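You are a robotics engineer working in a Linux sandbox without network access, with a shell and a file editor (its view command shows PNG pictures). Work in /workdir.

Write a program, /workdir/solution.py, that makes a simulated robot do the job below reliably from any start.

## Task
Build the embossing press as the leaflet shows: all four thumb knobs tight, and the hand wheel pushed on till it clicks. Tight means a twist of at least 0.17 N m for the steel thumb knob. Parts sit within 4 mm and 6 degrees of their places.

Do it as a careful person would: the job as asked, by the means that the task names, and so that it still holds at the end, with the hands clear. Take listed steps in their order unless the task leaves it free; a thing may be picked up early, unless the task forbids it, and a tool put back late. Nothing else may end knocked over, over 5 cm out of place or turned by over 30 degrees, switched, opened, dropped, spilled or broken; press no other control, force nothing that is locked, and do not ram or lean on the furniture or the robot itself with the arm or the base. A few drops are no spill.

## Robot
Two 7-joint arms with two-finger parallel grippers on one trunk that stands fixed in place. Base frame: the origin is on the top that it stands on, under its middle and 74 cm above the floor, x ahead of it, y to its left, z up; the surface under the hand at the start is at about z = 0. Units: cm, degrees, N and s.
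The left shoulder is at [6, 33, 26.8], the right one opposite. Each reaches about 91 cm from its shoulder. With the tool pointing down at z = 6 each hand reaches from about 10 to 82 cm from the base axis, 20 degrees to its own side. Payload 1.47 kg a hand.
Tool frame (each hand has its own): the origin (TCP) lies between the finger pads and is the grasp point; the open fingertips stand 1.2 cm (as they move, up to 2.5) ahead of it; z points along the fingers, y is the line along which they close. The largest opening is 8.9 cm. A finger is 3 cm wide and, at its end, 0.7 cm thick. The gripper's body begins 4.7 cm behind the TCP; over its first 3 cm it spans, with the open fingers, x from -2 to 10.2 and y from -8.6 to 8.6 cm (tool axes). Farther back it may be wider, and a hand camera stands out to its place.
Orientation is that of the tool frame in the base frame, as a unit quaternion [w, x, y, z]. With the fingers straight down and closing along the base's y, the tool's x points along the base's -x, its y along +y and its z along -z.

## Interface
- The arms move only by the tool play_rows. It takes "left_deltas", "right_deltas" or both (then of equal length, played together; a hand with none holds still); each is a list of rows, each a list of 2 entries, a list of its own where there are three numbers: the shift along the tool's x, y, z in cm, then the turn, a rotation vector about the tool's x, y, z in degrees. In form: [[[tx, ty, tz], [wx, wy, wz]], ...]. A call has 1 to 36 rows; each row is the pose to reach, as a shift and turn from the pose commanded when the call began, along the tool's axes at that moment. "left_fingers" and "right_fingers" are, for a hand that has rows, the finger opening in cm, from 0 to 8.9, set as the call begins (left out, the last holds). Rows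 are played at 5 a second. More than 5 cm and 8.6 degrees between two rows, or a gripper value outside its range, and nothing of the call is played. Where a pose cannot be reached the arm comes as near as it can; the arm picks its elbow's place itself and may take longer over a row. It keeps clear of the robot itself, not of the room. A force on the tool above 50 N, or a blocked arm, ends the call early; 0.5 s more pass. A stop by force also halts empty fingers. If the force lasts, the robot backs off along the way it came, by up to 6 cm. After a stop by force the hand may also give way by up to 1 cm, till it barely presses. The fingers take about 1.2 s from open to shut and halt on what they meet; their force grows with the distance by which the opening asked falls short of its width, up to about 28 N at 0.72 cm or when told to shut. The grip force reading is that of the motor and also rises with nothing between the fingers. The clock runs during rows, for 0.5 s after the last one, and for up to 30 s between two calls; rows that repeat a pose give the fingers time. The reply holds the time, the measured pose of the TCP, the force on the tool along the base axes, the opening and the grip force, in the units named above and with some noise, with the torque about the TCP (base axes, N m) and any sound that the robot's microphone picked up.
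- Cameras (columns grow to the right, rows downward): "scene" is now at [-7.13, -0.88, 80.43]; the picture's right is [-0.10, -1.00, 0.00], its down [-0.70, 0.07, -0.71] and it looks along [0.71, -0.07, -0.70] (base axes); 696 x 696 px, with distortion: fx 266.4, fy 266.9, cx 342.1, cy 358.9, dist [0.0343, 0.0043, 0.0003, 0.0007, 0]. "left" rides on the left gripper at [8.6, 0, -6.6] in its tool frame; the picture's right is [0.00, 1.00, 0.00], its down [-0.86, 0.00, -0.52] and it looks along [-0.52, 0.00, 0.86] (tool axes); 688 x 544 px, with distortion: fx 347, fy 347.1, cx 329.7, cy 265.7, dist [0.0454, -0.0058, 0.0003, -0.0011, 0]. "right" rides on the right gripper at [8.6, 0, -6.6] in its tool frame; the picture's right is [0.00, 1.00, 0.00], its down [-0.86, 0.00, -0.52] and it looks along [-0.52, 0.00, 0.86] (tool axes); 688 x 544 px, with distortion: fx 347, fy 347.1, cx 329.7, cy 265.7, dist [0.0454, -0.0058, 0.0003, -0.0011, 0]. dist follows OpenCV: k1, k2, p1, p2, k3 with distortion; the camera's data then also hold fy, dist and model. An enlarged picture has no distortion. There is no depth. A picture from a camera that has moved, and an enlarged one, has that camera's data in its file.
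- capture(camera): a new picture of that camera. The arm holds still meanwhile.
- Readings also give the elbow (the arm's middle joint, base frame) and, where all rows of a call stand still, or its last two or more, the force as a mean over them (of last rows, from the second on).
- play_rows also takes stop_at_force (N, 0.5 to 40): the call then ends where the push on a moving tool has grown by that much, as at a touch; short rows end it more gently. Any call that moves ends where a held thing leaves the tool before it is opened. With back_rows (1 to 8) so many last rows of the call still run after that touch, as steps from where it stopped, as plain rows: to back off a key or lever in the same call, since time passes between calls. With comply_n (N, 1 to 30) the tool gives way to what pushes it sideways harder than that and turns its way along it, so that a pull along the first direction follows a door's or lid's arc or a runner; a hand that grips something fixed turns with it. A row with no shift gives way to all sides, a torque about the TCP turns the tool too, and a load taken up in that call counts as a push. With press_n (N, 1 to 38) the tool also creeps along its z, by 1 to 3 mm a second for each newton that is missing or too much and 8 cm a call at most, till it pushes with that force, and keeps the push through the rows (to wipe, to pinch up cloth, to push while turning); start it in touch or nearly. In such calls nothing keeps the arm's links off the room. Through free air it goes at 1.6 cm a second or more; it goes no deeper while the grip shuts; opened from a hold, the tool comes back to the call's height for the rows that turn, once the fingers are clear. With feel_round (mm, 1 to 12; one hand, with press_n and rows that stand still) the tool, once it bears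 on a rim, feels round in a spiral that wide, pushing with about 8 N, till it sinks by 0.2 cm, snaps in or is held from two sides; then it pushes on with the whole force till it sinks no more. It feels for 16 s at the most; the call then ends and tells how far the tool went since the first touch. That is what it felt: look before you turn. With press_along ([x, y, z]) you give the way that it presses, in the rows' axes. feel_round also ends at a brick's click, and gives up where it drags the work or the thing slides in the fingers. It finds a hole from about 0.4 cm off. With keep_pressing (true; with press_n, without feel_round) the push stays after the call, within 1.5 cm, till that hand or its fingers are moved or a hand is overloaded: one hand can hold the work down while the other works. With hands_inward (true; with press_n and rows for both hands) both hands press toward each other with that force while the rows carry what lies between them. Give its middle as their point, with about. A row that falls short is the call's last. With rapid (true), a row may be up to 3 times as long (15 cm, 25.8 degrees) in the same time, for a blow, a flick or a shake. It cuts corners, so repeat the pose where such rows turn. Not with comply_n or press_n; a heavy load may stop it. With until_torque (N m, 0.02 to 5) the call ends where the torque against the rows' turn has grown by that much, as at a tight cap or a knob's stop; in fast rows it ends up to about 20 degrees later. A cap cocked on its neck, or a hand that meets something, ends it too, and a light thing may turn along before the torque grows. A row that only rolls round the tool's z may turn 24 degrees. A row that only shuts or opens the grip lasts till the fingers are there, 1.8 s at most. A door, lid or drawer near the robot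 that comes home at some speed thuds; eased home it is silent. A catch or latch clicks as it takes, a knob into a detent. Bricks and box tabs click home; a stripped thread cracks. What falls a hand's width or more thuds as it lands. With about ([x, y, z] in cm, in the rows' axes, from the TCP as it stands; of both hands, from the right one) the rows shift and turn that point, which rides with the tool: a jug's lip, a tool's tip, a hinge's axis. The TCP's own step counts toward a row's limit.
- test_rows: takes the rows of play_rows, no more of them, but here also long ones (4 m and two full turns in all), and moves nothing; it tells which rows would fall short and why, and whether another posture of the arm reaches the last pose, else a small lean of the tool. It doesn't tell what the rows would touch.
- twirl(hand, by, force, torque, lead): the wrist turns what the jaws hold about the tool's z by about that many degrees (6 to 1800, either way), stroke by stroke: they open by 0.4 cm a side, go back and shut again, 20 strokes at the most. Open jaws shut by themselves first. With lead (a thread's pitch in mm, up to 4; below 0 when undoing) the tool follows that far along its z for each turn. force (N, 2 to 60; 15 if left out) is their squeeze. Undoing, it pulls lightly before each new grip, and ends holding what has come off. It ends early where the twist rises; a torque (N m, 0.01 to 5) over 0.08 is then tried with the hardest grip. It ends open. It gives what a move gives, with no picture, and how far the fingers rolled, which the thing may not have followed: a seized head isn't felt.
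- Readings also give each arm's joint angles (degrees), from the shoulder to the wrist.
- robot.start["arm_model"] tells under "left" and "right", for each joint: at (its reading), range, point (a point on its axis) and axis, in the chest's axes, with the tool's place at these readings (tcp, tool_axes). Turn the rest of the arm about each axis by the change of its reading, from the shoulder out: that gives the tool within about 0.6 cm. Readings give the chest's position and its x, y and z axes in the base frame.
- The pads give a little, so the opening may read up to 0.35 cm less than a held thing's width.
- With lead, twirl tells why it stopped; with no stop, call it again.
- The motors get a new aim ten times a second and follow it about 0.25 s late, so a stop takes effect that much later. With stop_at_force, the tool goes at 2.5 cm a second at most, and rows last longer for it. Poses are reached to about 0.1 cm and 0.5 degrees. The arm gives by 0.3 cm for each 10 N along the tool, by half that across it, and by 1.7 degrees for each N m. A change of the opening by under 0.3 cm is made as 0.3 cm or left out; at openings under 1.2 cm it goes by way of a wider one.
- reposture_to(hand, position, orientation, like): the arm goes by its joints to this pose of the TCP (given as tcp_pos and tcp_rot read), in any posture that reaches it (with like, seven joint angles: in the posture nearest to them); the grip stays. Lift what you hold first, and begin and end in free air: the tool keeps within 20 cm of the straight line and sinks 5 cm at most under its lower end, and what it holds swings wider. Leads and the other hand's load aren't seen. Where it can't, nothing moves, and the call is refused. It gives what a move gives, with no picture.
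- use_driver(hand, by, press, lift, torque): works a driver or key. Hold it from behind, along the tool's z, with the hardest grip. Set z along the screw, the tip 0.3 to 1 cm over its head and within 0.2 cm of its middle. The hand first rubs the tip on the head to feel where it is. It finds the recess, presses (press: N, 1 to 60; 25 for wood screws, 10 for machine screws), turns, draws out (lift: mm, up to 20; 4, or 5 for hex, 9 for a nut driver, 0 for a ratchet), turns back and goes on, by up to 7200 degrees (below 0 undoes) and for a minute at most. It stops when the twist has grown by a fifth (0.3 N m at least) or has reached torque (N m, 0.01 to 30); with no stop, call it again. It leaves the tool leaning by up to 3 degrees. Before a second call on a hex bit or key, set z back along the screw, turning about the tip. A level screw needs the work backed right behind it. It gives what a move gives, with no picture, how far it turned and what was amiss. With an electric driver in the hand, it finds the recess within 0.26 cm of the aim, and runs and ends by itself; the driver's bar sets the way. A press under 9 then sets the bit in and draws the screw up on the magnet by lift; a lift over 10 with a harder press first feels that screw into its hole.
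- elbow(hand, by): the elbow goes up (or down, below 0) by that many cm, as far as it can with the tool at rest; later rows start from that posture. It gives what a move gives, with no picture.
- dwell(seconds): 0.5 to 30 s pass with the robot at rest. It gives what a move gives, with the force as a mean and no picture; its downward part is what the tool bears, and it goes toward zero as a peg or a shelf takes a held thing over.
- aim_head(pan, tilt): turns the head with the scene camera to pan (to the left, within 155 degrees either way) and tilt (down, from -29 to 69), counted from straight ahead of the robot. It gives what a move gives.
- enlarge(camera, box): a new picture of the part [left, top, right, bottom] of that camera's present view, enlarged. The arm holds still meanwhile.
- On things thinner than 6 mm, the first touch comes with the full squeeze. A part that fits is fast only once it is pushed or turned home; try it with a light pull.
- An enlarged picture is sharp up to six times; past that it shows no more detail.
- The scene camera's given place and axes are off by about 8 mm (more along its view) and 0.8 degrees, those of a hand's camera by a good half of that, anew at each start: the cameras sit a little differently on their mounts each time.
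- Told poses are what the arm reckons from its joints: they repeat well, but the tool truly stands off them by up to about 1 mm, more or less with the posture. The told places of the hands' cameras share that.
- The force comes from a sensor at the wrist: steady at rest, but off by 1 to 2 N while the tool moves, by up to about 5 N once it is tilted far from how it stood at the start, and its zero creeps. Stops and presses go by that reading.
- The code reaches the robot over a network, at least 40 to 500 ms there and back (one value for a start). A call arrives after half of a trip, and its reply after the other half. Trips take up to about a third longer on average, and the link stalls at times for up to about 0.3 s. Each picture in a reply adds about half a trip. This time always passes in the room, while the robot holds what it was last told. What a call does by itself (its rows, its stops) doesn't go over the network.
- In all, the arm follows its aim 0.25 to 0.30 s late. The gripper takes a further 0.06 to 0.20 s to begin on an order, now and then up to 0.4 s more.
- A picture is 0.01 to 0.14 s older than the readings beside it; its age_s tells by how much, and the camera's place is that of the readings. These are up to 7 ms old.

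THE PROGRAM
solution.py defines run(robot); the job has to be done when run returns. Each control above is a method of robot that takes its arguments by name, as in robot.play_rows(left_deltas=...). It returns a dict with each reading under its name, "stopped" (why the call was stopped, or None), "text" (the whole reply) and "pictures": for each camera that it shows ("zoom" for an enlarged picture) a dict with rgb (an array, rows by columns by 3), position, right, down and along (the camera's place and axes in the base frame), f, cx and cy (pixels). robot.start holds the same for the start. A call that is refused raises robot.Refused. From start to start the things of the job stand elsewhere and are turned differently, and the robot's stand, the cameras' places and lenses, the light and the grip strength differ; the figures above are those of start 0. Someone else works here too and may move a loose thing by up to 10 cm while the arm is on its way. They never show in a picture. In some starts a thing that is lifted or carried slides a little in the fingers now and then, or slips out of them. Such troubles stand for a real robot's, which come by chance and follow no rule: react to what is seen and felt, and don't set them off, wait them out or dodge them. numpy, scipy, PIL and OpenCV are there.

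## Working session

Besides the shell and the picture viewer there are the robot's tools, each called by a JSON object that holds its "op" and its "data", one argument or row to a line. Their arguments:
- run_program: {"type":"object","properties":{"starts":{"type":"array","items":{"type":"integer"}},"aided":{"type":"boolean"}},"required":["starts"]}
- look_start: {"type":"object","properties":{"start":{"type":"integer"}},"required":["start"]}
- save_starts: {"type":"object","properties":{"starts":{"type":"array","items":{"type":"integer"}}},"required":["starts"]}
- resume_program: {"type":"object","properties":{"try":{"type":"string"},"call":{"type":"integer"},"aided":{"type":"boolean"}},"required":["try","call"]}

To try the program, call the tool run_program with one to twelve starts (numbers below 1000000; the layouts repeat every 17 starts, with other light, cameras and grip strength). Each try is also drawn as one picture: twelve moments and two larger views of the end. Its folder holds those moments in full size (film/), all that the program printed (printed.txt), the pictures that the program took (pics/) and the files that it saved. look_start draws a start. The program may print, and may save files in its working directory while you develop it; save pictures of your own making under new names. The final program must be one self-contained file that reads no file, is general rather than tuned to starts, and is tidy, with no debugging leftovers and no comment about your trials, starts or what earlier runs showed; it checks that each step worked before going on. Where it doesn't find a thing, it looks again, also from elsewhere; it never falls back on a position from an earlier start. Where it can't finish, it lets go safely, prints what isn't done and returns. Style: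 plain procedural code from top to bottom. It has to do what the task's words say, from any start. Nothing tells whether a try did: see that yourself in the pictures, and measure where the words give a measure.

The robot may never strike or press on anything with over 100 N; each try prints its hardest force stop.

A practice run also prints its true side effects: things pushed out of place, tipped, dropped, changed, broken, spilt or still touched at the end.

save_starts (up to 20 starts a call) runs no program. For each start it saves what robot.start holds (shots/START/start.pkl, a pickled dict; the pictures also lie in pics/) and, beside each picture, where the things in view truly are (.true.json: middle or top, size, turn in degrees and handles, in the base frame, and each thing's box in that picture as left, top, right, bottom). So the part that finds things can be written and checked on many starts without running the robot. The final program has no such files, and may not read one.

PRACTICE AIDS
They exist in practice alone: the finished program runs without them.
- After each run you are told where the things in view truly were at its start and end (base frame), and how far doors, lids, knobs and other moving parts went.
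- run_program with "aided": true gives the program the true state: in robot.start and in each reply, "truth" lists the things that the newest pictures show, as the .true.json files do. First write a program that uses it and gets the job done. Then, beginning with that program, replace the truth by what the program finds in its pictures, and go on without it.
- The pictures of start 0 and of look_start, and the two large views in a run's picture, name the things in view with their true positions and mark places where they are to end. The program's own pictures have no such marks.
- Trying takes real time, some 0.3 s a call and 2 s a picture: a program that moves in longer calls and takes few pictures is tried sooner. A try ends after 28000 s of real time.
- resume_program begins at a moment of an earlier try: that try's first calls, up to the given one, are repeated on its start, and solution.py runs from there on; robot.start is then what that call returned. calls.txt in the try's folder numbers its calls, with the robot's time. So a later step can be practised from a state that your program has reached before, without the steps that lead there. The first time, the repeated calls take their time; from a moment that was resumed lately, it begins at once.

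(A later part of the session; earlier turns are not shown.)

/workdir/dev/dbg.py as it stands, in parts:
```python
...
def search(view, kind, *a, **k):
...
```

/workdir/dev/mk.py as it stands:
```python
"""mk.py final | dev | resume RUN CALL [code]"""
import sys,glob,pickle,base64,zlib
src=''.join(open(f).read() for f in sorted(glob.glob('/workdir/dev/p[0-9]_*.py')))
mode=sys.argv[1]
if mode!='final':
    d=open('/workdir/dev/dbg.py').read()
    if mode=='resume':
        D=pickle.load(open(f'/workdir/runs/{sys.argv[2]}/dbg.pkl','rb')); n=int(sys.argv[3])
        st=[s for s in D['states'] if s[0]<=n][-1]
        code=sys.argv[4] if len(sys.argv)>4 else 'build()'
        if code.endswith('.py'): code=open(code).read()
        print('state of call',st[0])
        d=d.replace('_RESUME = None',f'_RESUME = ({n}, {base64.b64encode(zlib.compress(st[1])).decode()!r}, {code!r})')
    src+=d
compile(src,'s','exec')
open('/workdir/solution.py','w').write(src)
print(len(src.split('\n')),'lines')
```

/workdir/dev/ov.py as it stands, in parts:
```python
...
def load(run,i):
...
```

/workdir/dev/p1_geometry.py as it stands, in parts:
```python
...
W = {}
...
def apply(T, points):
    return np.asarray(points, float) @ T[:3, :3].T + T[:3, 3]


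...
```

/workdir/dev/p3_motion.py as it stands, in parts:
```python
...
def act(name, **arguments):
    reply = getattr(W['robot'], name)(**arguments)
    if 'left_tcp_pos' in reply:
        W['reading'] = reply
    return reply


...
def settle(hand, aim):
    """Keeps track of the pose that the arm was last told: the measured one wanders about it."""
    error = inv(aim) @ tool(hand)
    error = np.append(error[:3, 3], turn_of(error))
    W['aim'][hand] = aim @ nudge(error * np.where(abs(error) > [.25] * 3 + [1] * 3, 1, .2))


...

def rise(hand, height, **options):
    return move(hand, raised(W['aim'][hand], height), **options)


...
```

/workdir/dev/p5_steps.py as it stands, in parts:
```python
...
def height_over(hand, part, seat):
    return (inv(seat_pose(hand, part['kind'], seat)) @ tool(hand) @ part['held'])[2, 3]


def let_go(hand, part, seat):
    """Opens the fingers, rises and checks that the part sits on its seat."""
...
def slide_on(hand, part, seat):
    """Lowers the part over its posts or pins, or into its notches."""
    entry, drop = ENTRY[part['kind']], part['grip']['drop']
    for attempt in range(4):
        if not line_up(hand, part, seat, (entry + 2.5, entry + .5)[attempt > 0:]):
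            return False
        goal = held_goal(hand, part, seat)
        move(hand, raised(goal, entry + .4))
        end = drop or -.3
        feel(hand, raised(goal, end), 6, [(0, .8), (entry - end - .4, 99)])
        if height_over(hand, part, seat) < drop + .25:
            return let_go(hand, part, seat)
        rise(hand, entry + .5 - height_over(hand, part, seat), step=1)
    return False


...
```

```bash
cd /workdir/dev; python3 - <<'E'
s=open('p3_motion.py').read()
s=s.replace('''def rise(''','''def press(hand, force, rows=3, **options):
    """Pushes along the tool's axis from where it stands."""
    reply = act('play_rows', press_n=force, **{hand + '_deltas': [[[0, 0, 0], [0, 0, 0]]] * rows}, **options)
    settle(hand, W['aim'][hand])
    return reply


def rise(''')
open('p3_motion.py','w').write(s)
s=open('p5_steps.py').read()
s=s.replace("""        if height_over(hand, part, seat) < drop + .25:
            return let_go(hand, part, seat)
""","""        for _ in range(3):
            if height_over(hand, part, seat) > drop + .25:
                press(hand, 6, feel_round=2)
        if height_over(hand, part, seat) < drop + .25:
            return let_go(hand, part, seat)
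""")
open('p5_steps.py','w').write(s)
E
python3 mk.py resume 009_start0 38
```

```text
state of call 38
1043 lines
```

{"op": "resume_program", "data": {
  "try": "009_start0",
  "call": 38,
  "aided": true
}}

```text
start 0: the program ran to its end; ended at 436 s after 201 calls; force stops 0; side effects: pressed on wallx- with the arm or base; picture: runs/010_start0/film.png
truly, at the start (base frame, cm): lower bearing block middle [55.0, -16.5, 2.8], turned 90.0 degrees; tall bearing block middle [55.0, -22.5, 3.2], turned 90.0 degrees; pressure block middle [55.0, -28.5, 2.1], turned 90.0 degrees; feed table middle [57.0, -5.5, 3.7], turned 90.0 degrees; lower bearing block middle [55.0, 20.5, 2.8], turned 90.0 degrees; tall bearing block middle [55.0, 26.5, 3.2], turned 90.0 degrees; pressure block middle [55.0, 32.5, 2.1], turned 90.0 degrees; feed table middle [57.0, 9.5, 3.7], turned 90.0 degrees; steel roller middle [44.1, -25.2, 3.9], turned 180.0 degrees; rubber roller middle [37.1, -24.4, 3.9], turned 180.0 degrees; press bridge middle [36.0, 25.5, 3.2], turned 90.0 degrees; gear guard middle [55.0, -34.5, 5.5], turned 90.0 degrees; steel thumb knob middle [45.5, 18.5, 2.4], turned 90.0 degrees; steel thumb knob middle [45.5, 24.1, 2.4], turned 90.0 degrees; steel thumb knob middle [45.5, 29.7, 2.4], turned 90.0 degrees; steel thumb knob middle [45.5, 35.3, 2.4], turned 90.0 degrees
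truly, at the end (base frame, cm): lower bearing block middle [41.6, -4.6, 4.0], turned 90.0 degrees; tall bearing block middle [41.5, -4.6, 7.0], turned 90.0 degrees; pressure block middle [41.6, -4.7, 9.3], turned 90.0 degrees; feed table middle [46.1, 3.1, 4.9], turned 90.0 degrees; lower bearing block middle [41.5, 11.1, 4.0], turned 90.0 degrees; tall bearing block middle [41.6, 11.1, 7.0], turned 90.0 degrees; pressure block middle [41.5, 11.0, 9.3], turned 90.0 degrees; feed table middle [36.9, 3.2, 4.9], turned 90.0 degrees; steel roller middle [41.6, 2.6, 4.7], turned -180.0 degrees; rubber roller middle [41.6, 3.5, 8.1], turned -180.0 degrees; press bridge middle [41.6, 3.1, 11.6], turned 90.0 degrees; gear guard middle [55.0, -34.5, 5.5], turned 90.0 degrees; steel thumb knob middle [45.5, 18.5, 2.4], turned 90.0 degrees; steel thumb knob middle [45.5, 24.1, 2.4], turned 90.0 degrees; steel thumb knob middle [45.5, 29.7, 2.4], turned 90.0 degrees; steel thumb knob middle [45.5, 35.3, 2.4], turned 90.0 degrees
calls 239 real 500 cpu 8
```

```bash
cd /workdir; cat > dev/lg.sh <<'E'
#!/bin/bash
# lg.sh RUN : the log without the routine lines
grep -vE "capture$|> see_in|> line_up|< line_up True|< see_in_hand True|search " /workdir/runs/$1/log.txt | sed -E 's/ el\[[^]]*\]//; s/ g[0-9.]+ / /; s/\[ +/[/g; s/ +\]/]/g; s/ +/ /g; s/ true yaw.*//' | cut -c1-${2:-330}
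E
chmod +x dev/lg.sh; dev/lg.sh 010_start0 500 | grep -E "> pick|< pick|force=|round=|share|< let_go|< slide" | grep -v " base share" | sed -E 's/ M\[[^]]*\]//; s/ j\[[^]]*\]//; s/ moved \[[^]]*\] \[[^]]*\]//' | head -150; grep -E " l " runs/010_start0/log.txt | grep -oE "^ *#[0-9]+|el\[[^]]*\]" | paste - - | awk '{print}' | sort -k3 -n | tail -0; python3 - <<'E'
import re
o=[]
for l in open('/workdir/runs/010_start0/log.txt'):
    m=re.search(r'#(\d+) t\d+ (\w) .*-> (\[[^]]*\]).* j(\[[^]]*\]) el\[([^]]*)\]',l)
    if m and m[2]=='l': o.append((m[1],m[3],m[4],[float(x) for x in m[5].split()]))
for x in sorted(o,key=lambda x:-x[3][1])[:6]: print(x)
E
```

```text
> pick lower block ((0, -7.8, 0),) STATE 38
 fit [40] lower block share 0.97 [55.02 -16.45 1.52] r[0.18 0.01 0.28] err[0.02 0.05 0.02]
 #42 t76 r force=5 deltas=11 -> [55.04 -16.48 5.68] rel[0.2 -0.2 0.3] F[0. 0.5 0.] w4.2 e[0.02 -0.02 -0.04]
 fit [43] lower block share 0.99 [55.01 -16.47 1.56] r[0.19 0.19 0.06] err[0.01 0.03 0.06]
< pick right room 1.50 held [-0. -0. 4.2] r[180. -0. 0.]
 fit [47] lower block share 0.99 [41.48 -4.54 14.75] r[0.09 0.62 0.41] err[-0.01 0.06 0.05]
 fit [49] lower block share 0.97 [41.56 -4.54 12.73] r[-0.01 0.17 -0.05] err[-0.04 0.06 0.03]
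 #51 t92 r force=6 deltas=27 -> [41.62 -4.59 7.58] rel[0.1 -0.3 -0.2] F[0.1 0.5 -0.2] w2.21 e[0.06 0.02 -0.]
 fit [54] lower block share 0.93 [41.63 -4.53 2.78] r[0.64 0.21 -0.24] err[0.04 0.06 0.08]
 < let_go True
< slide_on True
> pick lower block ((0, 7.8, 0),) STATE 54
 fit [57] lower block share 0.98 [55.05 20.42 1.52] r[0.02 0. 0.56] err[0.05 -0.08 0.02]
 #59 t105 l force=5 deltas=11 -> [55.06 20.41 5.75] rel[0. 0. 0.5] F[-0.2 -0.1 0.2] w4.2 e[0.01 -0.01 0.04]
 fit [60] lower block share 0.99 [55.04 20.41 1.55] r[0.05 0.19 0.39] err[0.04 -0.09 0.05]
< pick left room 1.46 held [0. 0. 4.2] r[180. -0. 0.]
 fit [64] lower block share 0.95 [41.51 10.86 14.7] r[0.41 0.55 0.78] err[0.02 -0.05 0.]
 fit [66] lower block share 0.95 [41.58 10.95 12.74] r[0.02 0.02 0.23] err[-0.02 -0.05 0.04]
 #68 t117 l force=6 deltas=27 -> [41.62 10.99 14.8] rel[-0.5 -0.5 -0.2] F[-0.2 0.2 0.8] w2.21 e[0.02 -0.01 7.13] | stopped in row 10 (left hand): FORCE
 #69 t127 l n=6 deltas=3 round=2 -> [41.49 11.07 7.29] rel[-0.9 -4.2 0.1] F[2.1 1.2 8.1] w2.21 e[-0.07 0.03 -7.51] | the left tool went since the first touch: [-0.15, 0.09, -7.5]
 fit [72] lower block share 0.81 [41.59 11. 2.8] r[0.22 0.04 0.62] err[0.09 -0. 0.1]
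 < let_go True
< slide_on True
> pick steel roller ((0, 0, 1.97),) STATE 72
 fit [75] steel roller share 0.84 [44.12 -24.47 3.94] r[0.11 0. 0.03] err[0.02 0.07 0.04]
 #77 t144 r force=5 deltas=11 -> [44.11 -25.47 5.54] rel[-0.1 -0.1 -89.9] F[-0.1 0.7 -0.1] w4.59 e[-0.01 0. 0.03] | hardest press of base, trunk or arm so far: 93 N | stops so far: 1
 fit [78] steel roller share 0.88 [44.12 -24.47 3.99] r[0.25 -0. 0.] err[0.02 0.07 0.08]
< pick right room 1.98 held [-1. 0. 1.58] r[-127.28 127.28 0.]
 fit [82] steel roller share 0.78 [41.58 3.32 9.11] r[2.1 0.01 -0.17] err[-0.02 0.06 -0.02]
 fit [84] steel roller share 0.81 [41.54 3.08 7.46] r[-1.43 0.16 0.13] err[0.04 -0.08 0.18]
 #86 t157 r force=6 deltas=14 -> [41.54 2.4 6.35] rel[-0.4 -0.1 -89.9] F[-0.1 0.6 -1.9] w2.77 e[0.04 0.02 0.5] | hardest press of base, trunk or arm so far: 93 N | stops so far: 1 | stopped in row 13 (right hand): FORCE
 fit [89] steel roller share 0.87 [41.61 3.29 4.87] r[0.36 0.16 0.2] err[0.01 -0.07 0.16]
 < let_go True
< slide_on True
> pick feed table ((-4.6, 0, 0),) STATE 89
 fit [92] feed table share 0.98 [57.08 9.43 1.54] r[-0.07 -0.14 0.26] err[0.08 -0.07 0.04]
 #94 t174 l force=5 deltas=11 -> [57.02 9.38 6.42] rel[0.1 -0.1 -90.2] F[0.2 0. 0.3] w7.59 e[-0.05 -0.05 0.01] | hardest press of base, trunk or arm so far: 93 N | stops so far: 1
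 fit [95] feed table share 0.98 [57.06 9.5 1.52] r[0.37 -0.11 0.3] err[0.05 -0.01 0.02]
< pick left room 4.01 held [0. -0. 4.86] r[127.28 -127.28 -0.]
 fit [99] feed table share 0.97 [37.02 3.23 6.75] r[0.59 0.29 0.32] err[0.13 0. 0.05]
 fit [101] feed table share 0.97 [36.99 3.1 4.83] r[0.06 0.12 0.29] err[0.1 0. 0.03]
 #103 t187 l force=6 deltas=10 -> [36.95 3.1 8.23] rel[-0.1 -0.6 -89.6] F[0.2 -0.1 -0.8] w5.6 e[0.01 0.02 -0.01] | hardest press of base, trunk or arm so far: 93 N | stops so far: 1
 fit [106] feed table share 0.98 [36.99 3.06 2.81] r[-0.44 -0.08 0.35] err[0.08 -0.12 0.11]
 < let_go True
< slide_on True
> pick feed table ((4.6, 0, 0),) STATE 106
 fit [109] feed table share 0.98 [57.07 -5.43 1.55] r[0.13 -0.13 0.03] err[0.07 0.06 0.05]
 #111 t204 r force=5 deltas=11 -> [57.11 -5.51 6.42] rel[-0. -0.3 -89.9] F[-0.5 0.2 -0.3] w7.59 e[0.05 -0.07 0.01] | hardest press of base, trunk or arm so far: 93 N | stops so far: 2
 fit [112] feed table share 0.98 [57.05 -5.37 1.52] r[0.42 -0.17 0.03] err[0.04 0.11 0.02]
< pick right room 4.04 held [0. 0. 4.86] r[-127.28 127.28 0.]
 fit [116] feed table share 0.97 [46.19 3.33 6.7] r[0.27 0.52 -0.09] err[0.01 0.12 0.]
 fit [118] feed table share 0.96 [46.18 3.23 4.74] r[-0.13 0.05 -0.07] err[0.08 0.13 0.04]
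 #120 t216 r force=6 deltas=10 -> [46.07 3.2 8.18] rel[0.3 -0.8 -90.2] F[0. 0.4 -0.9] w5.6 e[0.03 0.02 -0.03] | hardest press of base, trunk or arm so far: 93 N | stops so far: 2
 fit [123] feed table share 0.98 [46.17 3.19 2.74] r[0.32 0.13 0.04] err[0.08 0.08 0.04]
 < let_go True
< slide_on True
> pick tall block ((0, -7.8, 2.6),) STATE 123
 fit [126] tall block share 0.99 [55.03 -22.46 1.57] r[-0.01 0.13 0.08] err[0.03 0.04 0.07]
 #128 t231 r force=5 deltas=11 -> [55.09 -22.46 5.98] rel[-0.3 0.1 0.1] F[-0.3 0.5 -0.1] w4.23 e[0.05 0. 0.02] | hardest press of base, trunk or arm so far: 116 N | stops so far: 3
 fit [129] tall block share 1.00 [55.04 -22.45 1.59] r[-0.02 0.25 0.12] err[0.05 0.05 0.09]
< pick right room 2.31 held [0. 0. 4.4] r[-180. 0. 0.]
 fit [133] tall block share 0.96 [41.51 -4.51 14.7] r[0.14 0.29 0.06] err[0.02 -0.01 0.1]
 fit [135] tall block share 0.92 [41.48 -4.54 12.68] r[0.1 0.05 0.09] err[0.09 0.05 0.08]
 #137 t246 r force=6 deltas=24 -> [41.59 -4.53 9.77] rel[-0.1 -0.1 0.] F[-0.2 0.3 0.3] w2.21 e[0.05 0.05 0.41] | hardest press of base, trunk or arm so far: 116 N | stops so far: 3 | stopped in row 24 (right hand): FORCE
 fit [140] tall block share 0.97 [41.59 -4.52 5.45] r[0.03 0.24 0.08] err[0.09 0.08 0.15]
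 < let_go True
< slide_on True
> pick tall block ((0, 7.8, 2.6),) STATE 140
 fit [143] tall block share 0.99 [55.1 26.41 1.57] r[-0.02 0.15 0.29] err[0.11 -0.09 0.07]
 #145 t259 l force=5 deltas=11 -> [55.14 26.38 6.01] rel[0.1 0.3 0.1] F[0.1 -0.2 0.2] w4.23 e[0.02 -0.03 0.05] | hardest press of base, trunk or arm so far: 116 N | stops so far: 3
 fit [146] tall block share 0.99 [55.07 26.4 1.6] r[-0. 0.25 0.33] err[0.08 -0.1 0.1]
< pick left room 2.31 held [0. 0. 4.4] r[180. -0. 0.]
 fit [150] tall block share 0.95 [41.56 10.85 14.69] r[0.16 0.18 0.2] err[0.06 -0.05 0.09]
 fit [152] tall block share 0.95 [41.65 10.95 12.77] r[-0.1 -0.61 0.36] err[0.13 -0.04 0.07]
 #154 t274 l force=6 deltas=24 -> [41.66 10.93 9.82] rel[-0.1 0.1 0.3] F[-0.5 0.2 0.8] w2.21 e[0.08 -0.04 0.4] | hardest press of base, trunk or arm so far: 116 N | stops so far: 3 | stopped in row 23 (left hand): FORCE
 fit [157] tall block share 0.96 [41.65 10.87 5.48] r[0.22 0.24 0.5] err[0.15 -0.13 0.18]
 < let_go True
< slide_on True
> pick rubber roller ((0, 0, 5.37),) STATE 157
 fit [160] rubber roller share 0.83 [37.13 -24.4 3.92] r[0.14 0. 0.02] err[0.03 0.13 0.02]
 #162 t290 r force=5 deltas=11 -> [37.13 -26.41 5.49] rel[-0.1 0.3 -89.5] F[-0.4 0.5 0.1] w4.65 e[-0. -0.01 -0.] | hardest press of base, trunk or arm so far: 153 N | stops so far: 4
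 fit [163] rubber roller share 0.87 [37.1 -24.54 3.96] r[0.41 -0. -0.02] err[0. -0.02 0.06]
< pick right room 99.00 held [-2. -0. 1.58] r[127.28 -127.28 0.]
 fit [167] rubber roller share 0.80 [41.52 3.1 12.75] r[0.69 0.32 0.02] err[0.02 -0.07 0.15]
 fit [169] rubber roller share 0.86 [41.51 3.26 10.66] r[0.07 -0.08 0.02] err[0.01 -0.02 0.06]
 #171 t303 r force=6 deltas=14 -> [41.55 1.41 9.7] rel[0.1 -0.1 -89.8] F[-0.4 0.6 -2.] w2.77 e[0.04 0.02 0.38] | hardest press of base, trunk or arm so far: 153 N | stops so far: 4 | stopped in row 14 (right hand): FORCE
 fit [174] rubber roller share 0.87 [41.63 3.26 8.26] r[0.26 -0.16 0.09] err[0.03 -0.11 0.16]
 < let_go True
< slide_on True
> pick pressure block ((0, -7.8, 6),) STATE 174
 fit [178] pressure block share 0.99 [55.09 -28.56 1.51] r[0.19 -0.05 -0.09] err[0.09 -0.06 0.01]
 #180 t322 r force=5 deltas=11 -> [55.16 -28.53 3.47] rel[0.1 -0.5 89.8] F[-0.2 0.8 -0.3] w8.85 e[0.07 0.03 -0.13] | hardest press of base, trunk or arm so far: 153 N | stops so far: 5
 fit [181] pressure block share 0.99 [55.05 -28.51 1.55] r[0.24 -0.07 0.13] err[0.05 -0.02 0.05]
< pick right room 1.82 held [0. -0. 2.09] r[-127.28 -127.28 -0.]
 fit [185] pressure block share 0.97 [41.54 -4.54 14.9] r[1.92 -0.18 0.29] err[0.04 -0.06 0.1]
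 fit [187] pressure block share 0.98 [41.54 -4.53 12.7] r[0.37 -0.24 0.38] err[0.04 -0.03 0.1]
 #189 t336 r force=6 deltas=17 -> [41.54 -4.53 10.71] rel[-1.4 1.3 89.7] F[0. 0.8 0.1] w7.2 e[0.03 -0.01 0.47] | hardest press of base, trunk or arm so far: 153 N | stops so far: 5 | stopped in row 16 (right hand): FORCE
 fit [192] pressure block share 0.87 [41.6 -4.6 8.81] r[0.7 -0.46 -0.05] err[-0.01 -0. 0.11]
 < let_go True
< slide_on True
> pick pressure block ((0, 7.8, 6),) STATE 192
 fit [195] pressure block share 0.80 [55.17 32.39 1.5] r[-0.06 -0.01 0.64] err[0.17 -0.11 -0.]
 #197 t356 l force=5 deltas=36 -> [52.29 33.41 12.13] rel[0.4 -5.4 -65.4] F[0. 0. 0.1] w8.88 e[-0.02 -0.04 -0.05] | hardest press of base, trunk or arm so far: 153 N | stops so far: 7
 #198 t361 l force=5 deltas=20 -> [55.17 32.38 3.57] rel[-0.4 0.1 -89.4] F[-0.1 -0.2 0.1] w8.88 e[0. -0.01 -0.02] | hardest press of base, trunk or arm so far: 153 N | stops so far: 7
 fit [199] pressure block share 1.00 [55.08 32.51 1.55] r[0.05 -0.01 0.52] err[0.08 0.01 0.05]
< pick left room 3.09 held [-0. 0. 2.09] r[-127.28 127.28 0.]
 fit [203] pressure block share 0.90 [41.55 11.25 14.53] r[1.98 -0.4 0.38] err[0.04 0.23 -0.17]
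 fit [205] pressure block share 0.96 [41.55 10.7 12.81] r[-3.58 -0.3 0.38] err[0.05 0.04 0.01]
 #207 t373 l force=6 deltas=17 -> [41.62 10.73 12.58] rel[0.5 1.5 -89.8] F[-0.3 1. 0.9] w7.2 e[0.09 0.09 2.11] | hardest press of base, trunk or arm so far: 153 N | stops so far: 7 | stopped in row 10 (left hand): FORCE
 #208 t377 l n=6 deltas=3 round=2 -> [41.5 10.79 10.76] rel[0.4 1.3 -90.] F[-0.3 0.2 1.1] w7.2 e[-0.06 0.17 -1.82] | the left tool went since the first touch: [-0.12, 0.06, -1.82] | hardest press of base, trunk or arm so far: 153 N | stops so far: 7 | stopped in row 3 (left hand): it sank and bears again, or is held from two sides; the commanded pose is now the measured one
 fit [211] pressure block share 0.88 [41.54 10.96 8.75] r[1.99 0.35 0.55] err[0.04 -0.06 0.05]
 < let_go True
< slide_on True
> pick bridge ((0, 0, 7.2),) STATE 211
 fit [213] bridge share 0.90 [36.08 25.37 1.63] r[0.06 0.01 0.24] err[0.08 -0.13 0.13]
 #215 t391 l force=5 deltas=29 -> [37.56 23.68 13.57] rel[1.1 -0.9 -89.7] F[0. 0.1 0.4] w4.37 e[1.48 -1.68 8.04] | the left forearm leant on something, up to 91 N | hardest press of base, trunk or arm so far: 253 N | stops so far: 10 | stopped in row 13 (left hand): the arm was blocked (forearm on something outside); the commanded pose is now the measured one
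 fit [224] bridge share 0.97 [36.18 25.38 1.64] r[-0.05 0.12 0.31] err[0.19 -0.12 0.14]
 #226 t418 l force=5 deltas=36 -> [36.24 25.38 5.56] rel[-0.1 -0.1 -89.7] F[0.1 0. -0.3] w4.4 e[0.05 -0. 0.02] | hardest press of base, trunk or arm so far: 253 N | stops so far: 12
 #227 t419 l force=5 deltas=1 -> [36.22 25.38 5.55] rel[-0.1 -0.1 -89.7] F[0. 0. -0.1] w4.4 e[0.03 -0. 0.01] | hardest press of base, trunk or arm so far: 253 N | stops so far: 12
 fit [228] bridge share 0.98 [36.07 25.44 1.6] r[0.12 0.01 0.28] err[0.07 -0.06 0.1]
< pick left room 3.47 held [0. -0. 3.9] r[127.28 -127.28 0.]
 fit [232] bridge share 0.90 [41.68 3.11 14.61] r[-0.93 -0.14 0.77] err[0.08 -0.06 0.01]
 fit [234] bridge share 0.89 [41.61 3.08 12.7] r[-0.09 -0.36 0.02] err[0. -0.11 0.]
 #236 t432 l force=6 deltas=14 -> [41.62 2.91 14.02] rel[0. 0.9 -89.8] F[0.1 0. -1.1] w1.99 e[0.01 -0.05 0.41] | hardest press of base, trunk or arm so far: 253 N | stops so far: 12 | stopped in row 13 (left hand): FORCE
 fit [239] bridge share 0.91 [41.69 3.02 10.02] r[0.12 1.1 0.3] err[0.12 -0.09 0.12]
 < let_go True
< slide_on True
('212', '[37.98 22.45 18.16]', '[ 90 -54 -61 144 -48  75 -32]', [10.0, 55.0, 46.0])
('214', '[37.89 22.49 18.14]', '[ 88 -52 -60 145 -46  73 -33]', [10.0, 55.0, 47.0])
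('216', '[37.54 23.65 21.59]', '[ 83 -52 -53 142 -41  78 -36]', [8.0, 55.0, 47.0])
('107', '[42.26 24.48 28.7 ]', '[ 78 -53 -47 137 -43  74  17]', [5.0, 54.0, 48.0])
('124', '[43.31 28.34 30.14]', '[ 69 -52 -44 137 -42  72  20]', [2.0, 54.0, 48.0])
('194', '[46.93 35.31 28.65]', '[ 68 -51 -54 132 -46  71  13]', [2.0, 54.0, 48.0])
```

```bash
cd /workdir; cat > dev/sw.py <<'E'
import re,sys,numpy as np
from scipy.spatial.transform import Rotation as R
hand=sys.argv[1]; s=1 if hand=='l' else -1
for run in sys.argv[2:]:
  for l in open(f'/workdir/runs/{run}/log.txt'):
    m=re.search(r'#(\d+) t(\d+) (\w) (.*)-> \[([^]]*)\] rel\[([^]]*)\].* j(\[[^]]*\]) el\[([^]]*)\]',l)
    if m and m[3]==hand:
        f=lambda t:np.array([float(x) for x in t.split()])
        p,r,e=f(m[5]),f(m[6]),f(m[8]); w=p+R.from_rotvec(r,degrees=True).apply([0,0,24.7]); sh=np.array([6,33*s,26.8])
        u=(w-sh)/np.linalg.norm(w-sh); side=np.cross([0,0,1],u); side/=np.linalg.norm(side); up=np.cross(u,side)
        print(m[1],m[4][:24].ljust(24),p.round(),r.round(),m[7],e,'sw',round(np.degrees(np.arctan2((e-sh)@side*s,(e-sh)@up))), 'WALL' if 'leant' in l else '')
E
python3 dev/sw.py l 009_start0 010_start0 | head -90; python3 - <<'E'
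import pickle
for i in range(17):
    s=pickle.load(open(f'/workdir/shots/{i}/start.pkl','rb'))
    print(i,s['left_joint angles'],s['left_elbow'],s['left_tcp_pos'],'|',s['right_joint angles'],s['right_tcp_pos'])
E
```

```text
1 reposture_to position=[4 [45. 26. 34.] [  0. -20.  -0.] [ 29 -33 -13 134 -15  59  22] [-4. 40. 54.] sw 9 
3  fingers=8.9 deltas=2    [45. 26. 34.] [ -0. -20.  -0.] [ 29 -33 -13 134 -14  59  22] [-4. 40. 54.] sw 10 
8  deltas=7                [42. 10. 22.] [-20.   0.   0.] [ 45 -15 -19 137  18  49  15] [ 5. 36. 56.] sw 5 
10  deltas=17               [42.  3. 21.] [ -0.   0. -90.] [ 53   0 -13 120   0  60 -50] [10. 29. 56.] sw -1 
12  deltas=17               [47.  3. 20.] [-0. 16.  0.] [ 52  20 -23  96  16  80  24] [17. 23. 53.] sw -7 
14  deltas=17               [42.  3. 21.] [-0.  0. 90.] [ 64   0 -24 120   0  60 130] [10. 30. 56.] sw 1 
16  deltas=17               [35.  3. 22.] [ -0. -18.   0.] [ 73 -18 -21 139 -27  50  69] [ 6. 38. 56.] sw 6 
18  deltas=5                [42. -1. 28.] [10.  0.  0.] [ 71  10 -26  96  -2  82  45] [11. 24. 55.] sw -7 
20  fingers=8.9 deltas=12   [45. 36. 32.] [  0. -20.   0.] [ 52 -48 -42 136 -39  67  27] [-3. 50. 49.] sw 40 
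34  fingers=8.9 deltas=5    [45. 25. 32.] [ -0. -20.   0.] [ 58 -39 -34 135 -34  64  39] [ 1. 47. 52.] sw 27 
36  fingers=8.9 deltas=5    [45. 36. 32.] [ -0. -20.   0.] [ 53 -49 -42 136 -39  67  27] [-3. 50. 49.] sw 40 
56  fingers=4.2 deltas=10   [55. 20. 12.] [-0. -0.  0.] [ 69  26 -59 116  28  53  -6] [16. 20. 52.] sw -24 
58  fingers=4.2 deltas=2    [55. 20. 10.] [0. 0. 0.] [ 67  28 -57 117  31  51  -6] [16. 20. 51.] sw -25 
59  force=5 deltas=11       [55. 20.  6.] [0. 0. 0.] [ 63  33 -52 118  37  46 -10] [18. 18. 49.] sw -29 
61  deltas=5 fingers=1.3    [55. 20.  6.] [0. 0. 0.] [ 63  33 -52 118  37  46 -10] [18. 18. 49.] sw -29 
62  deltas=5                [55. 20.  9.] [0. 0. 0.] [ 66  30 -55 117  33  50  -8] [17. 19. 51.] sw -26 
63  deltas=9                [42. 11. 19.] [0. 0. 0.] [ 96 -15 -61 131 -16  58  45] [11. 38. 56.] sw 15 
65  deltas=2                [42. 11. 17.] [-0. -0. -0.] [ 96 -13 -63 134 -15  53  43] [11. 37. 56.] sw 13 
67  deltas=2                [42. 11. 17.] [-0. -0. -0.] [ 96 -13 -63 134 -15  53  43] [11. 37. 56.] sw 13 
68  force=6 deltas=27       [42. 11. 15.] [-0. -0. -0.] [ 98  -9 -65 135 -11  48  40] [11. 35. 56.] sw 9 
69  n=6 deltas=3 round=2    [41. 11.  7.] [-1. -4.  0.] [ 97   8 -63 143  11  30  24] [10. 26. 56.] sw -8 
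70  deltas=3 fingers=3.2    [42. 11.  7.] [-1. -4.  0.] [ 96   8 -63 143  12  30  24] [10. 26. 56.] sw -8 
71  deltas=6                [41. 11. 14.] [-1. -4.  0.] [ 95 -12 -63 139 -17  44  45] [11. 36. 56.] sw 11 
73  fingers=8.9 deltas=12   [44. 35. 31.] [ -0. -18.  -0.] [ 61 -53 -45 136 -44  72  33] [-1. 53. 48.] sw 46 WALL
91  fingers=7.6 deltas=19   [57.  9. 13.] [ -0.  -0. -90.] [ 149  -51 -106  100  -52   71  -34] [29. 41. 44.] sw 51 
93  fingers=7.6 deltas=2    [57.  9. 11.] [ -0.  -0. -90.] [ 150  -52 -108  101  -54   69  -33] [29. 41. 43.] sw 52 
94  force=5 deltas=11       [57.  9.  6.] [  0.  -0. -90.] [ 152  -56 -112  102  -58   65  -31] [31. 41. 42.] sw 52 
96  deltas=5 fingers=4.7    [57.  9.  6.] [  0.  -0. -90.] [ 152  -56 -112  102  -58   65  -30] [31. 41. 42.] sw 52 
97  deltas=5                [57.  9.  9.] [  0.  -0. -90.] [ 150  -54 -109  101  -55   68  -31] [30. 41. 43.] sw 52 
98  deltas=13               [37.  3. 12.] [  0.   0. -90.] [140 -38 -91 131 -46  58 -12] [23. 40. 50.] sw 39 
100  deltas=2                [37.  3. 10.] [ -0.  -1. -90.] [142 -38 -95 133 -48  55 -11] [24. 40. 50.] sw 39 
102  deltas=2                [37.  3. 10.] [ -0.  -1. -90.] [142 -38 -95 133 -48  54 -11] [24. 40. 50.] sw 39 
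103  force=6 deltas=10       [37.  3.  8.] [ -0.  -1. -90.] [144 -38 -98 133 -50  53 -10] [24. 40. 49.] sw 40 
104  deltas=3 fingers=6.1    [37.  3.  8.] [ -0.  -1. -90.] [144 -38 -98 133 -50  53 -10] [24. 40. 49.] sw 40 
105  deltas=6                [37.  3. 15.] [ -0.  -1. -90.] [135 -37 -84 130 -43  62 -13] [22. 42. 50.] sw 40 
107  fingers=8.9 deltas=19   [42. 24. 29.] [ -0. -14. -32.] [ 78 -53 -47 137 -43  74  17] [ 5. 54. 48.] sw 45 WALL
124  fingers=8.9 deltas=7    [43. 28. 30.] [  0. -16. -21.] [ 69 -52 -44 137 -42  72  20] [ 2. 54. 48.] sw 45 WALL
142  fingers=4.2 deltas=9    [55. 26. 12.] [0. 0. 0.] [ 125  -31 -111  118  -35   56   33] [20. 44. 51.] sw 31 
144  fingers=4.2 deltas=2    [55. 26. 10.] [0. 0. 0.] [ 126  -33 -113  118  -38   54   34] [20. 44. 50.] sw 32 
145  force=5 deltas=11       [55. 26.  6.] [0. 0. 0.] [ 131  -37 -119  119  -44   50   38] [22. 45. 49.] sw 34 
147  deltas=5 fingers=1.3    [55. 26.  6.] [0. 0. 0.] [ 131  -37 -119  119  -44   50   38] [22. 45. 49.] sw 34 
148  deltas=5                [55. 26.  9.] [0. 0. 0.] [ 128  -34 -116  119  -39   52   35] [21. 44. 50.] sw 31 
149  deltas=10               [42. 11. 19.] [-0.  0.  0.] [103 -19 -67 130 -20  59  48] [12. 39. 55.] sw 18 
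151  deltas=2                [42. 11. 17.] [-0. -0.  0.] [103 -17 -68 133 -20  55  47] [12. 39. 55.] sw 18 
153  deltas=2                [42. 11. 17.] [-0.  0.  0.] [104 -17 -70 133 -19  55  47] [12. 38. 55.] sw 16 
154  force=6 deltas=24       [42. 11. 10.] [-0.  0.  0.] [ 135  -11 -103  137  -16   41   44] [14. 34. 55.] sw 11 
155  deltas=3 fingers=3.2    [42. 11. 10.] [-0.  0.  0.] [ 135  -10 -103  138  -15   41   43] [14. 34. 55.] sw 11 
156  deltas=6                [42. 11. 17.] [-0.  0.  0.] [103 -16 -69 133 -18  54  46] [12. 38. 55.] sw 16 
158  fingers=8.9 deltas=11   [45. 32. 31.] [ -0. -17.   0.] [ 65 -51 -46 135 -44  73  37] [ 1. 53. 48.] sw 46 WALL
175  fingers=8.9 deltas=3    [45. 36. 32.] [  1. -20.  -1.] [ 59 -53 -44 135 -45  72  31] [-2. 53. 47.] sw 47 WALL
194  fingers=8.8 deltas=20   [47. 35. 29.] [  1. -15. -19.] [ 68 -51 -54 132 -46  71  13] [ 2. 54. 48.] sw 49 WALL
196  fingers=8.8 deltas=16   [47. 35. 28.] [  1. -15. -21.] [ 66 -48 -54 133 -43  69  10] [ 2. 53. 49.] sw 47 WALL
197  force=5 deltas=36       [52. 33. 12.] [  0.  -5. -65.] [ 98 -48 -91 128 -55  60 -28] [14. 54. 47.] sw 49 
198  force=5 deltas=20       [55. 32.  4.] [ -0.   0. -89.] [ 116  -56 -107  118  -64   62  -48] [22. 54. 42.] sw 55 
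200  deltas=5 fingers=6.3    [55. 32.  4.] [ -0.   0. -89.] [ 116  -56 -107  118  -64   62  -48] [21. 54. 42.] sw 55 
201  deltas=5                [55. 32.  7.] [ -0.   0. -89.] [ 114  -54 -103  118  -61   64  -49] [20. 53. 43.] sw 54 
202  deltas=14               [42. 11. 17.] [ -0.  -0. -90.] [120 -40 -79 130 -44  67 -24] [20. 46. 50.] sw 42 
204  deltas=2                [42. 11. 15.] [ -2.  -2. -90.] [120 -41 -81 132 -45  62 -24] [20. 47. 49.] sw 44 
206  deltas=2                [42. 11. 15.] [  0.   2. -90.] [124 -39 -84 130 -44  65 -24] [20. 45. 50.] sw 40 
207  force=6 deltas=17       [42. 11. 13.] [  0.   2. -90.] [126 -38 -87 132 -46  62 -23] [21. 45. 50.] sw 41 
208  n=6 deltas=3 round=2    [42. 11. 11.] [  0.   1. -90.] [128 -38 -91 133 -48  59 -23] [21. 44. 50.] sw 39 
209  deltas=3 fingers=8.2    [42. 11. 11.] [  0.   1. -90.] [128 -38 -91 133 -48  59 -23] [21. 44. 50.] sw 39 
210  deltas=6                [41. 11. 18.] [  0.   1. -90.] [120 -38 -78 129 -41  68 -26] [19. 45. 51.] sw 39 
212  fingers=4.4 deltas=8    [38. 22. 18.] [  0.  -1. -90.] [ 90 -54 -61 144 -48  75 -32] [10. 55. 46.] sw 50 WALL
214  fingers=4.4 deltas=6    [38. 22. 18.] [  0.  -1. -90.] [ 88 -52 -60 145 -46  73 -33] [10. 55. 47.] sw 49 WALL
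215  force=5 deltas=29       [38. 24. 14.] [  1.  -1. -90.] [ 85 -48 -65 150 -50  64 -34] [ 9. 54. 48.] sw 45 WALL
216  deltas=4                [38. 24. 22.] [  1.  -1. -90.] [ 83 -52 -53 142 -41  78 -36] [ 8. 55. 47.] sw 48 
217  fingers=8.9 deltas=18   [45. 25. 32.] [ -0. -20.  -0.] [ 61 -40 -36 135 -35  64  40] [ 1. 48. 52.] sw 29 
219  fingers=8.9 deltas=5    [45. 36. 32.] [ -0. -20.  -0.] [ 54 -50 -43 136 -40  68  28] [-3. 51. 49.] sw 42 
223  fingers=4.4 deltas=19   [41. 32. 26.] [  0. -12. -38.] [ 60 -52 -47 142 -38  70  -3] [-1. 53. 48.] sw 44 WALL
225  fingers=4.4 deltas=13   [39. 29. 22.] [  0.  -6. -62.] [ 64 -50 -49 146 -38  70 -23] [ 1. 53. 48.] sw 42 WALL
226  force=5 deltas=36       [36. 25.  6.] [ -0.  -0. -90.] [ 85 -34 -79 157 -52  43 -38] [10. 49. 52.] sw 33 
227  force=5 deltas=1        [36. 25.  6.] [ -0.  -0. -90.] [ 85 -34 -79 157 -52  43 -38] [10. 49. 52.] sw 33 
229  deltas=5 fingers=1.1    [36. 25.  6.] [ -0.  -0. -90.] [ 85 -34 -79 157 -52  43 -38] [10. 49. 52.] sw 33 
230  deltas=5                [36. 25.  9.] [ -0.  -0. -90.] [ 80 -39 -70 156 -49  51 -39] [ 8. 51. 51.] sw 37 
231  deltas=11               [42.  3. 19.] [ -0.   0. -90.] [ 145   -9 -102  122  -10   57  -42] [14. 32. 56.] sw 10 
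233  deltas=2                [42.  3. 17.] [  0.   1. -90.] [ 150  -13 -106  122  -16   56  -38] [15. 33. 55.] sw 13 
235  deltas=2                [42.  3. 17.] [  0.   2. -90.] [ 150  -14 -107  122  -16   56  -38] [16. 33. 55.] sw 15 
236  force=6 deltas=14       [42.  3. 14.] [  0.   1. -90.] [ 153  -17 -110  124  -21   53  -34] [18. 33. 54.] sw 18 
237  deltas=4 fingers=3.5    [42.  3. 14.] [  0.   1. -90.] [ 154  -18 -110  124  -21   53  -34] [18. 33. 54.] sw 18 
238  deltas=6                [42.  3. 21.] [  0.   1. -90.] [141  -8 -98 118  -9  62 -43] [13. 32. 56.] sw 9 
0 [72.8, -30.6, -50.0, 123.7, -23.5, 78.2, -147.9] [6.3, 45.71, 53.69] [44.01, 25.65, 28.99] | [49.3, -19.9, -12.7, 122.2, -4.4, 77.3, -141.7] [37.4, -11.64, 31.4]
1 [61.2, -24.5, -23.1, 122.4, -9.5, 80.4, -138.4] [4.1, 40.8, 55.51] [36.8, 13.38, 32.65] | [61.8, -31.8, -24.6, 126.0, -12.8, 83.6, -138.0] [35.26, -16.97, 33.2]
2 [75.7, -44.3, -40.7, 120.9, -27.3, 94.9, -138.4] [4.99, 50.91, 50.52] [38.13, 26.31, 35.68] | [42.7, -13.4, -4.4, 120.6, -1.0, 72.7, -141.2] [38.36, -7.91, 29.1]
3 [75.9, -32.9, -57.4, 126.3, -28.4, 74.8, -148.8] [7.02, 47.2, 52.88] [45.2, 28.39, 25.88] | [50.7, -20.0, -14.0, 122.7, -4.7, 76.7, -141.3] [37.42, -11.62, 31.09]
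4 [36.7, -14.4, 0.4, 113.9, 0.1, 80.5, -142.9] [4.21, 34.32, 56.5] [38.24, 8.55, 33.78] | [34.8, 36.0, -49.1, 81.3, 27.4, 75.0, 164.2] [66.51, -33.0, 21.63]
5 [57.8, -25.1, -20.5, 122.0, -8.7, 81.8, -139.7] [3.29, 40.72, 55.39] [36.54, 14.06, 33.46] | [64.3, -30.3, -39.3, 132.1, -19.5, 73.2, -145.1] [40.43, -22.48, 26.53]
6 [61.1, -30.1, -23.4, 121.6, -11.6, 86.4, -138.7] [2.71, 43.2, 54.6] [35.57, 16.49, 35.39] | [23.0, 1.6, 6.7, 99.0, -0.2, 79.4, -150.2] [48.36, -8.86, 32.56]
7 [63.8, -36.9, -36.0, 124.0, -20.7, 87.4, -145.3] [2.52, 47.09, 52.81] [38.77, 25.41, 33.89] | [47.3, -19.8, -10.9, 119.5, -3.8, 80.0, -142.3] [37.36, -11.75, 33.05]
8 [44.7, -15.0, -6.7, 115.8, -1.8, 79.0, -141.4] [4.6, 35.18, 56.5] [38.21, 8.79, 32.9] | [75.7, -39.0, -54.4, 129.5, -31.6, 77.8, -144.2] [43.04, -28.11, 26.03]
9 [-1.9, -16.7, -13.6, 117.7, -3.9, 78.5, 165.8] [2.4, 34.1, 56.3] [43.76, 45.1, 32.5] | [27.4, -1.0, 5.4, 110.9, 0.1, 70.1, -147.3] [45.68, -7.46, 27.1]
10 [38.0, -16.0, -1.4, 116.7, -0.5, 79.3, -143.4] [3.71, 35.0, 56.4] [37.98, 9.58, 33.01] | [80.1, -31.3, -50.0, 128.5, -24.3, 74.3, -138.4] [41.67, -19.97, 26.42]
11 [83.0, -37.0, -49.5, 125.4, -27.6, 81.8, -135.7] [8.19, 48.3, 52.21] [41.11, 21.22, 29.47] | [48.8, -15.6, -10.6, 120.8, -3.0, 74.6, -140.6] [38.09, -9.1, 30.11]
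12 [78.9, 62.8, -123.4, 124.4, 48.8, 98.4, 122.9] [15.1, 9.61, 42.8] [42.19, 40.55, 28.2] | [27.2, 6.7, 11.7, 88.5, -1.4, 84.9, -141.1] [46.27, -1.7, 35.36]
13 [62.7, -37.8, -25.5, 127.2, -15.3, 87.9, -137.4] [1.5, 46.71, 52.89] [33.83, 19.62, 34.39] | [44.6, -15.2, -6.8, 119.5, -1.8, 75.7, -141.5] [38.11, -8.95, 30.78]
14 [45.5, -26.3, -11.8, 123.3, -5.3, 82.5, -144.5] [0.89, 39.7, 55.29] [35.93, 15.53, 33.88] | [82.0, -26.4, -51.4, 126.9, -21.5, 71.6, -139.2] [42.59, -18.03, 25.84]
15 [59.6, -20.4, -21.4, 124.1, -7.6, 75.1, -138.6] [4.82, 38.79, 55.99] [37.51, 11.37, 29.92] | [80.8, -29.7, -49.1, 124.9, -22.7, 76.6, -138.8] [42.09, -19.25, 28.32]
16 [67.7, -39.9, -39.4, 127.7, -24.1, 85.6, -142.5] [3.09, 48.8, 51.9] [38.6, 25.56, 31.64] | [58.1, -22.5, -19.8, 115.5, -7.5, 85.8, -139.7] [36.94, -13.02, 36.24]
```

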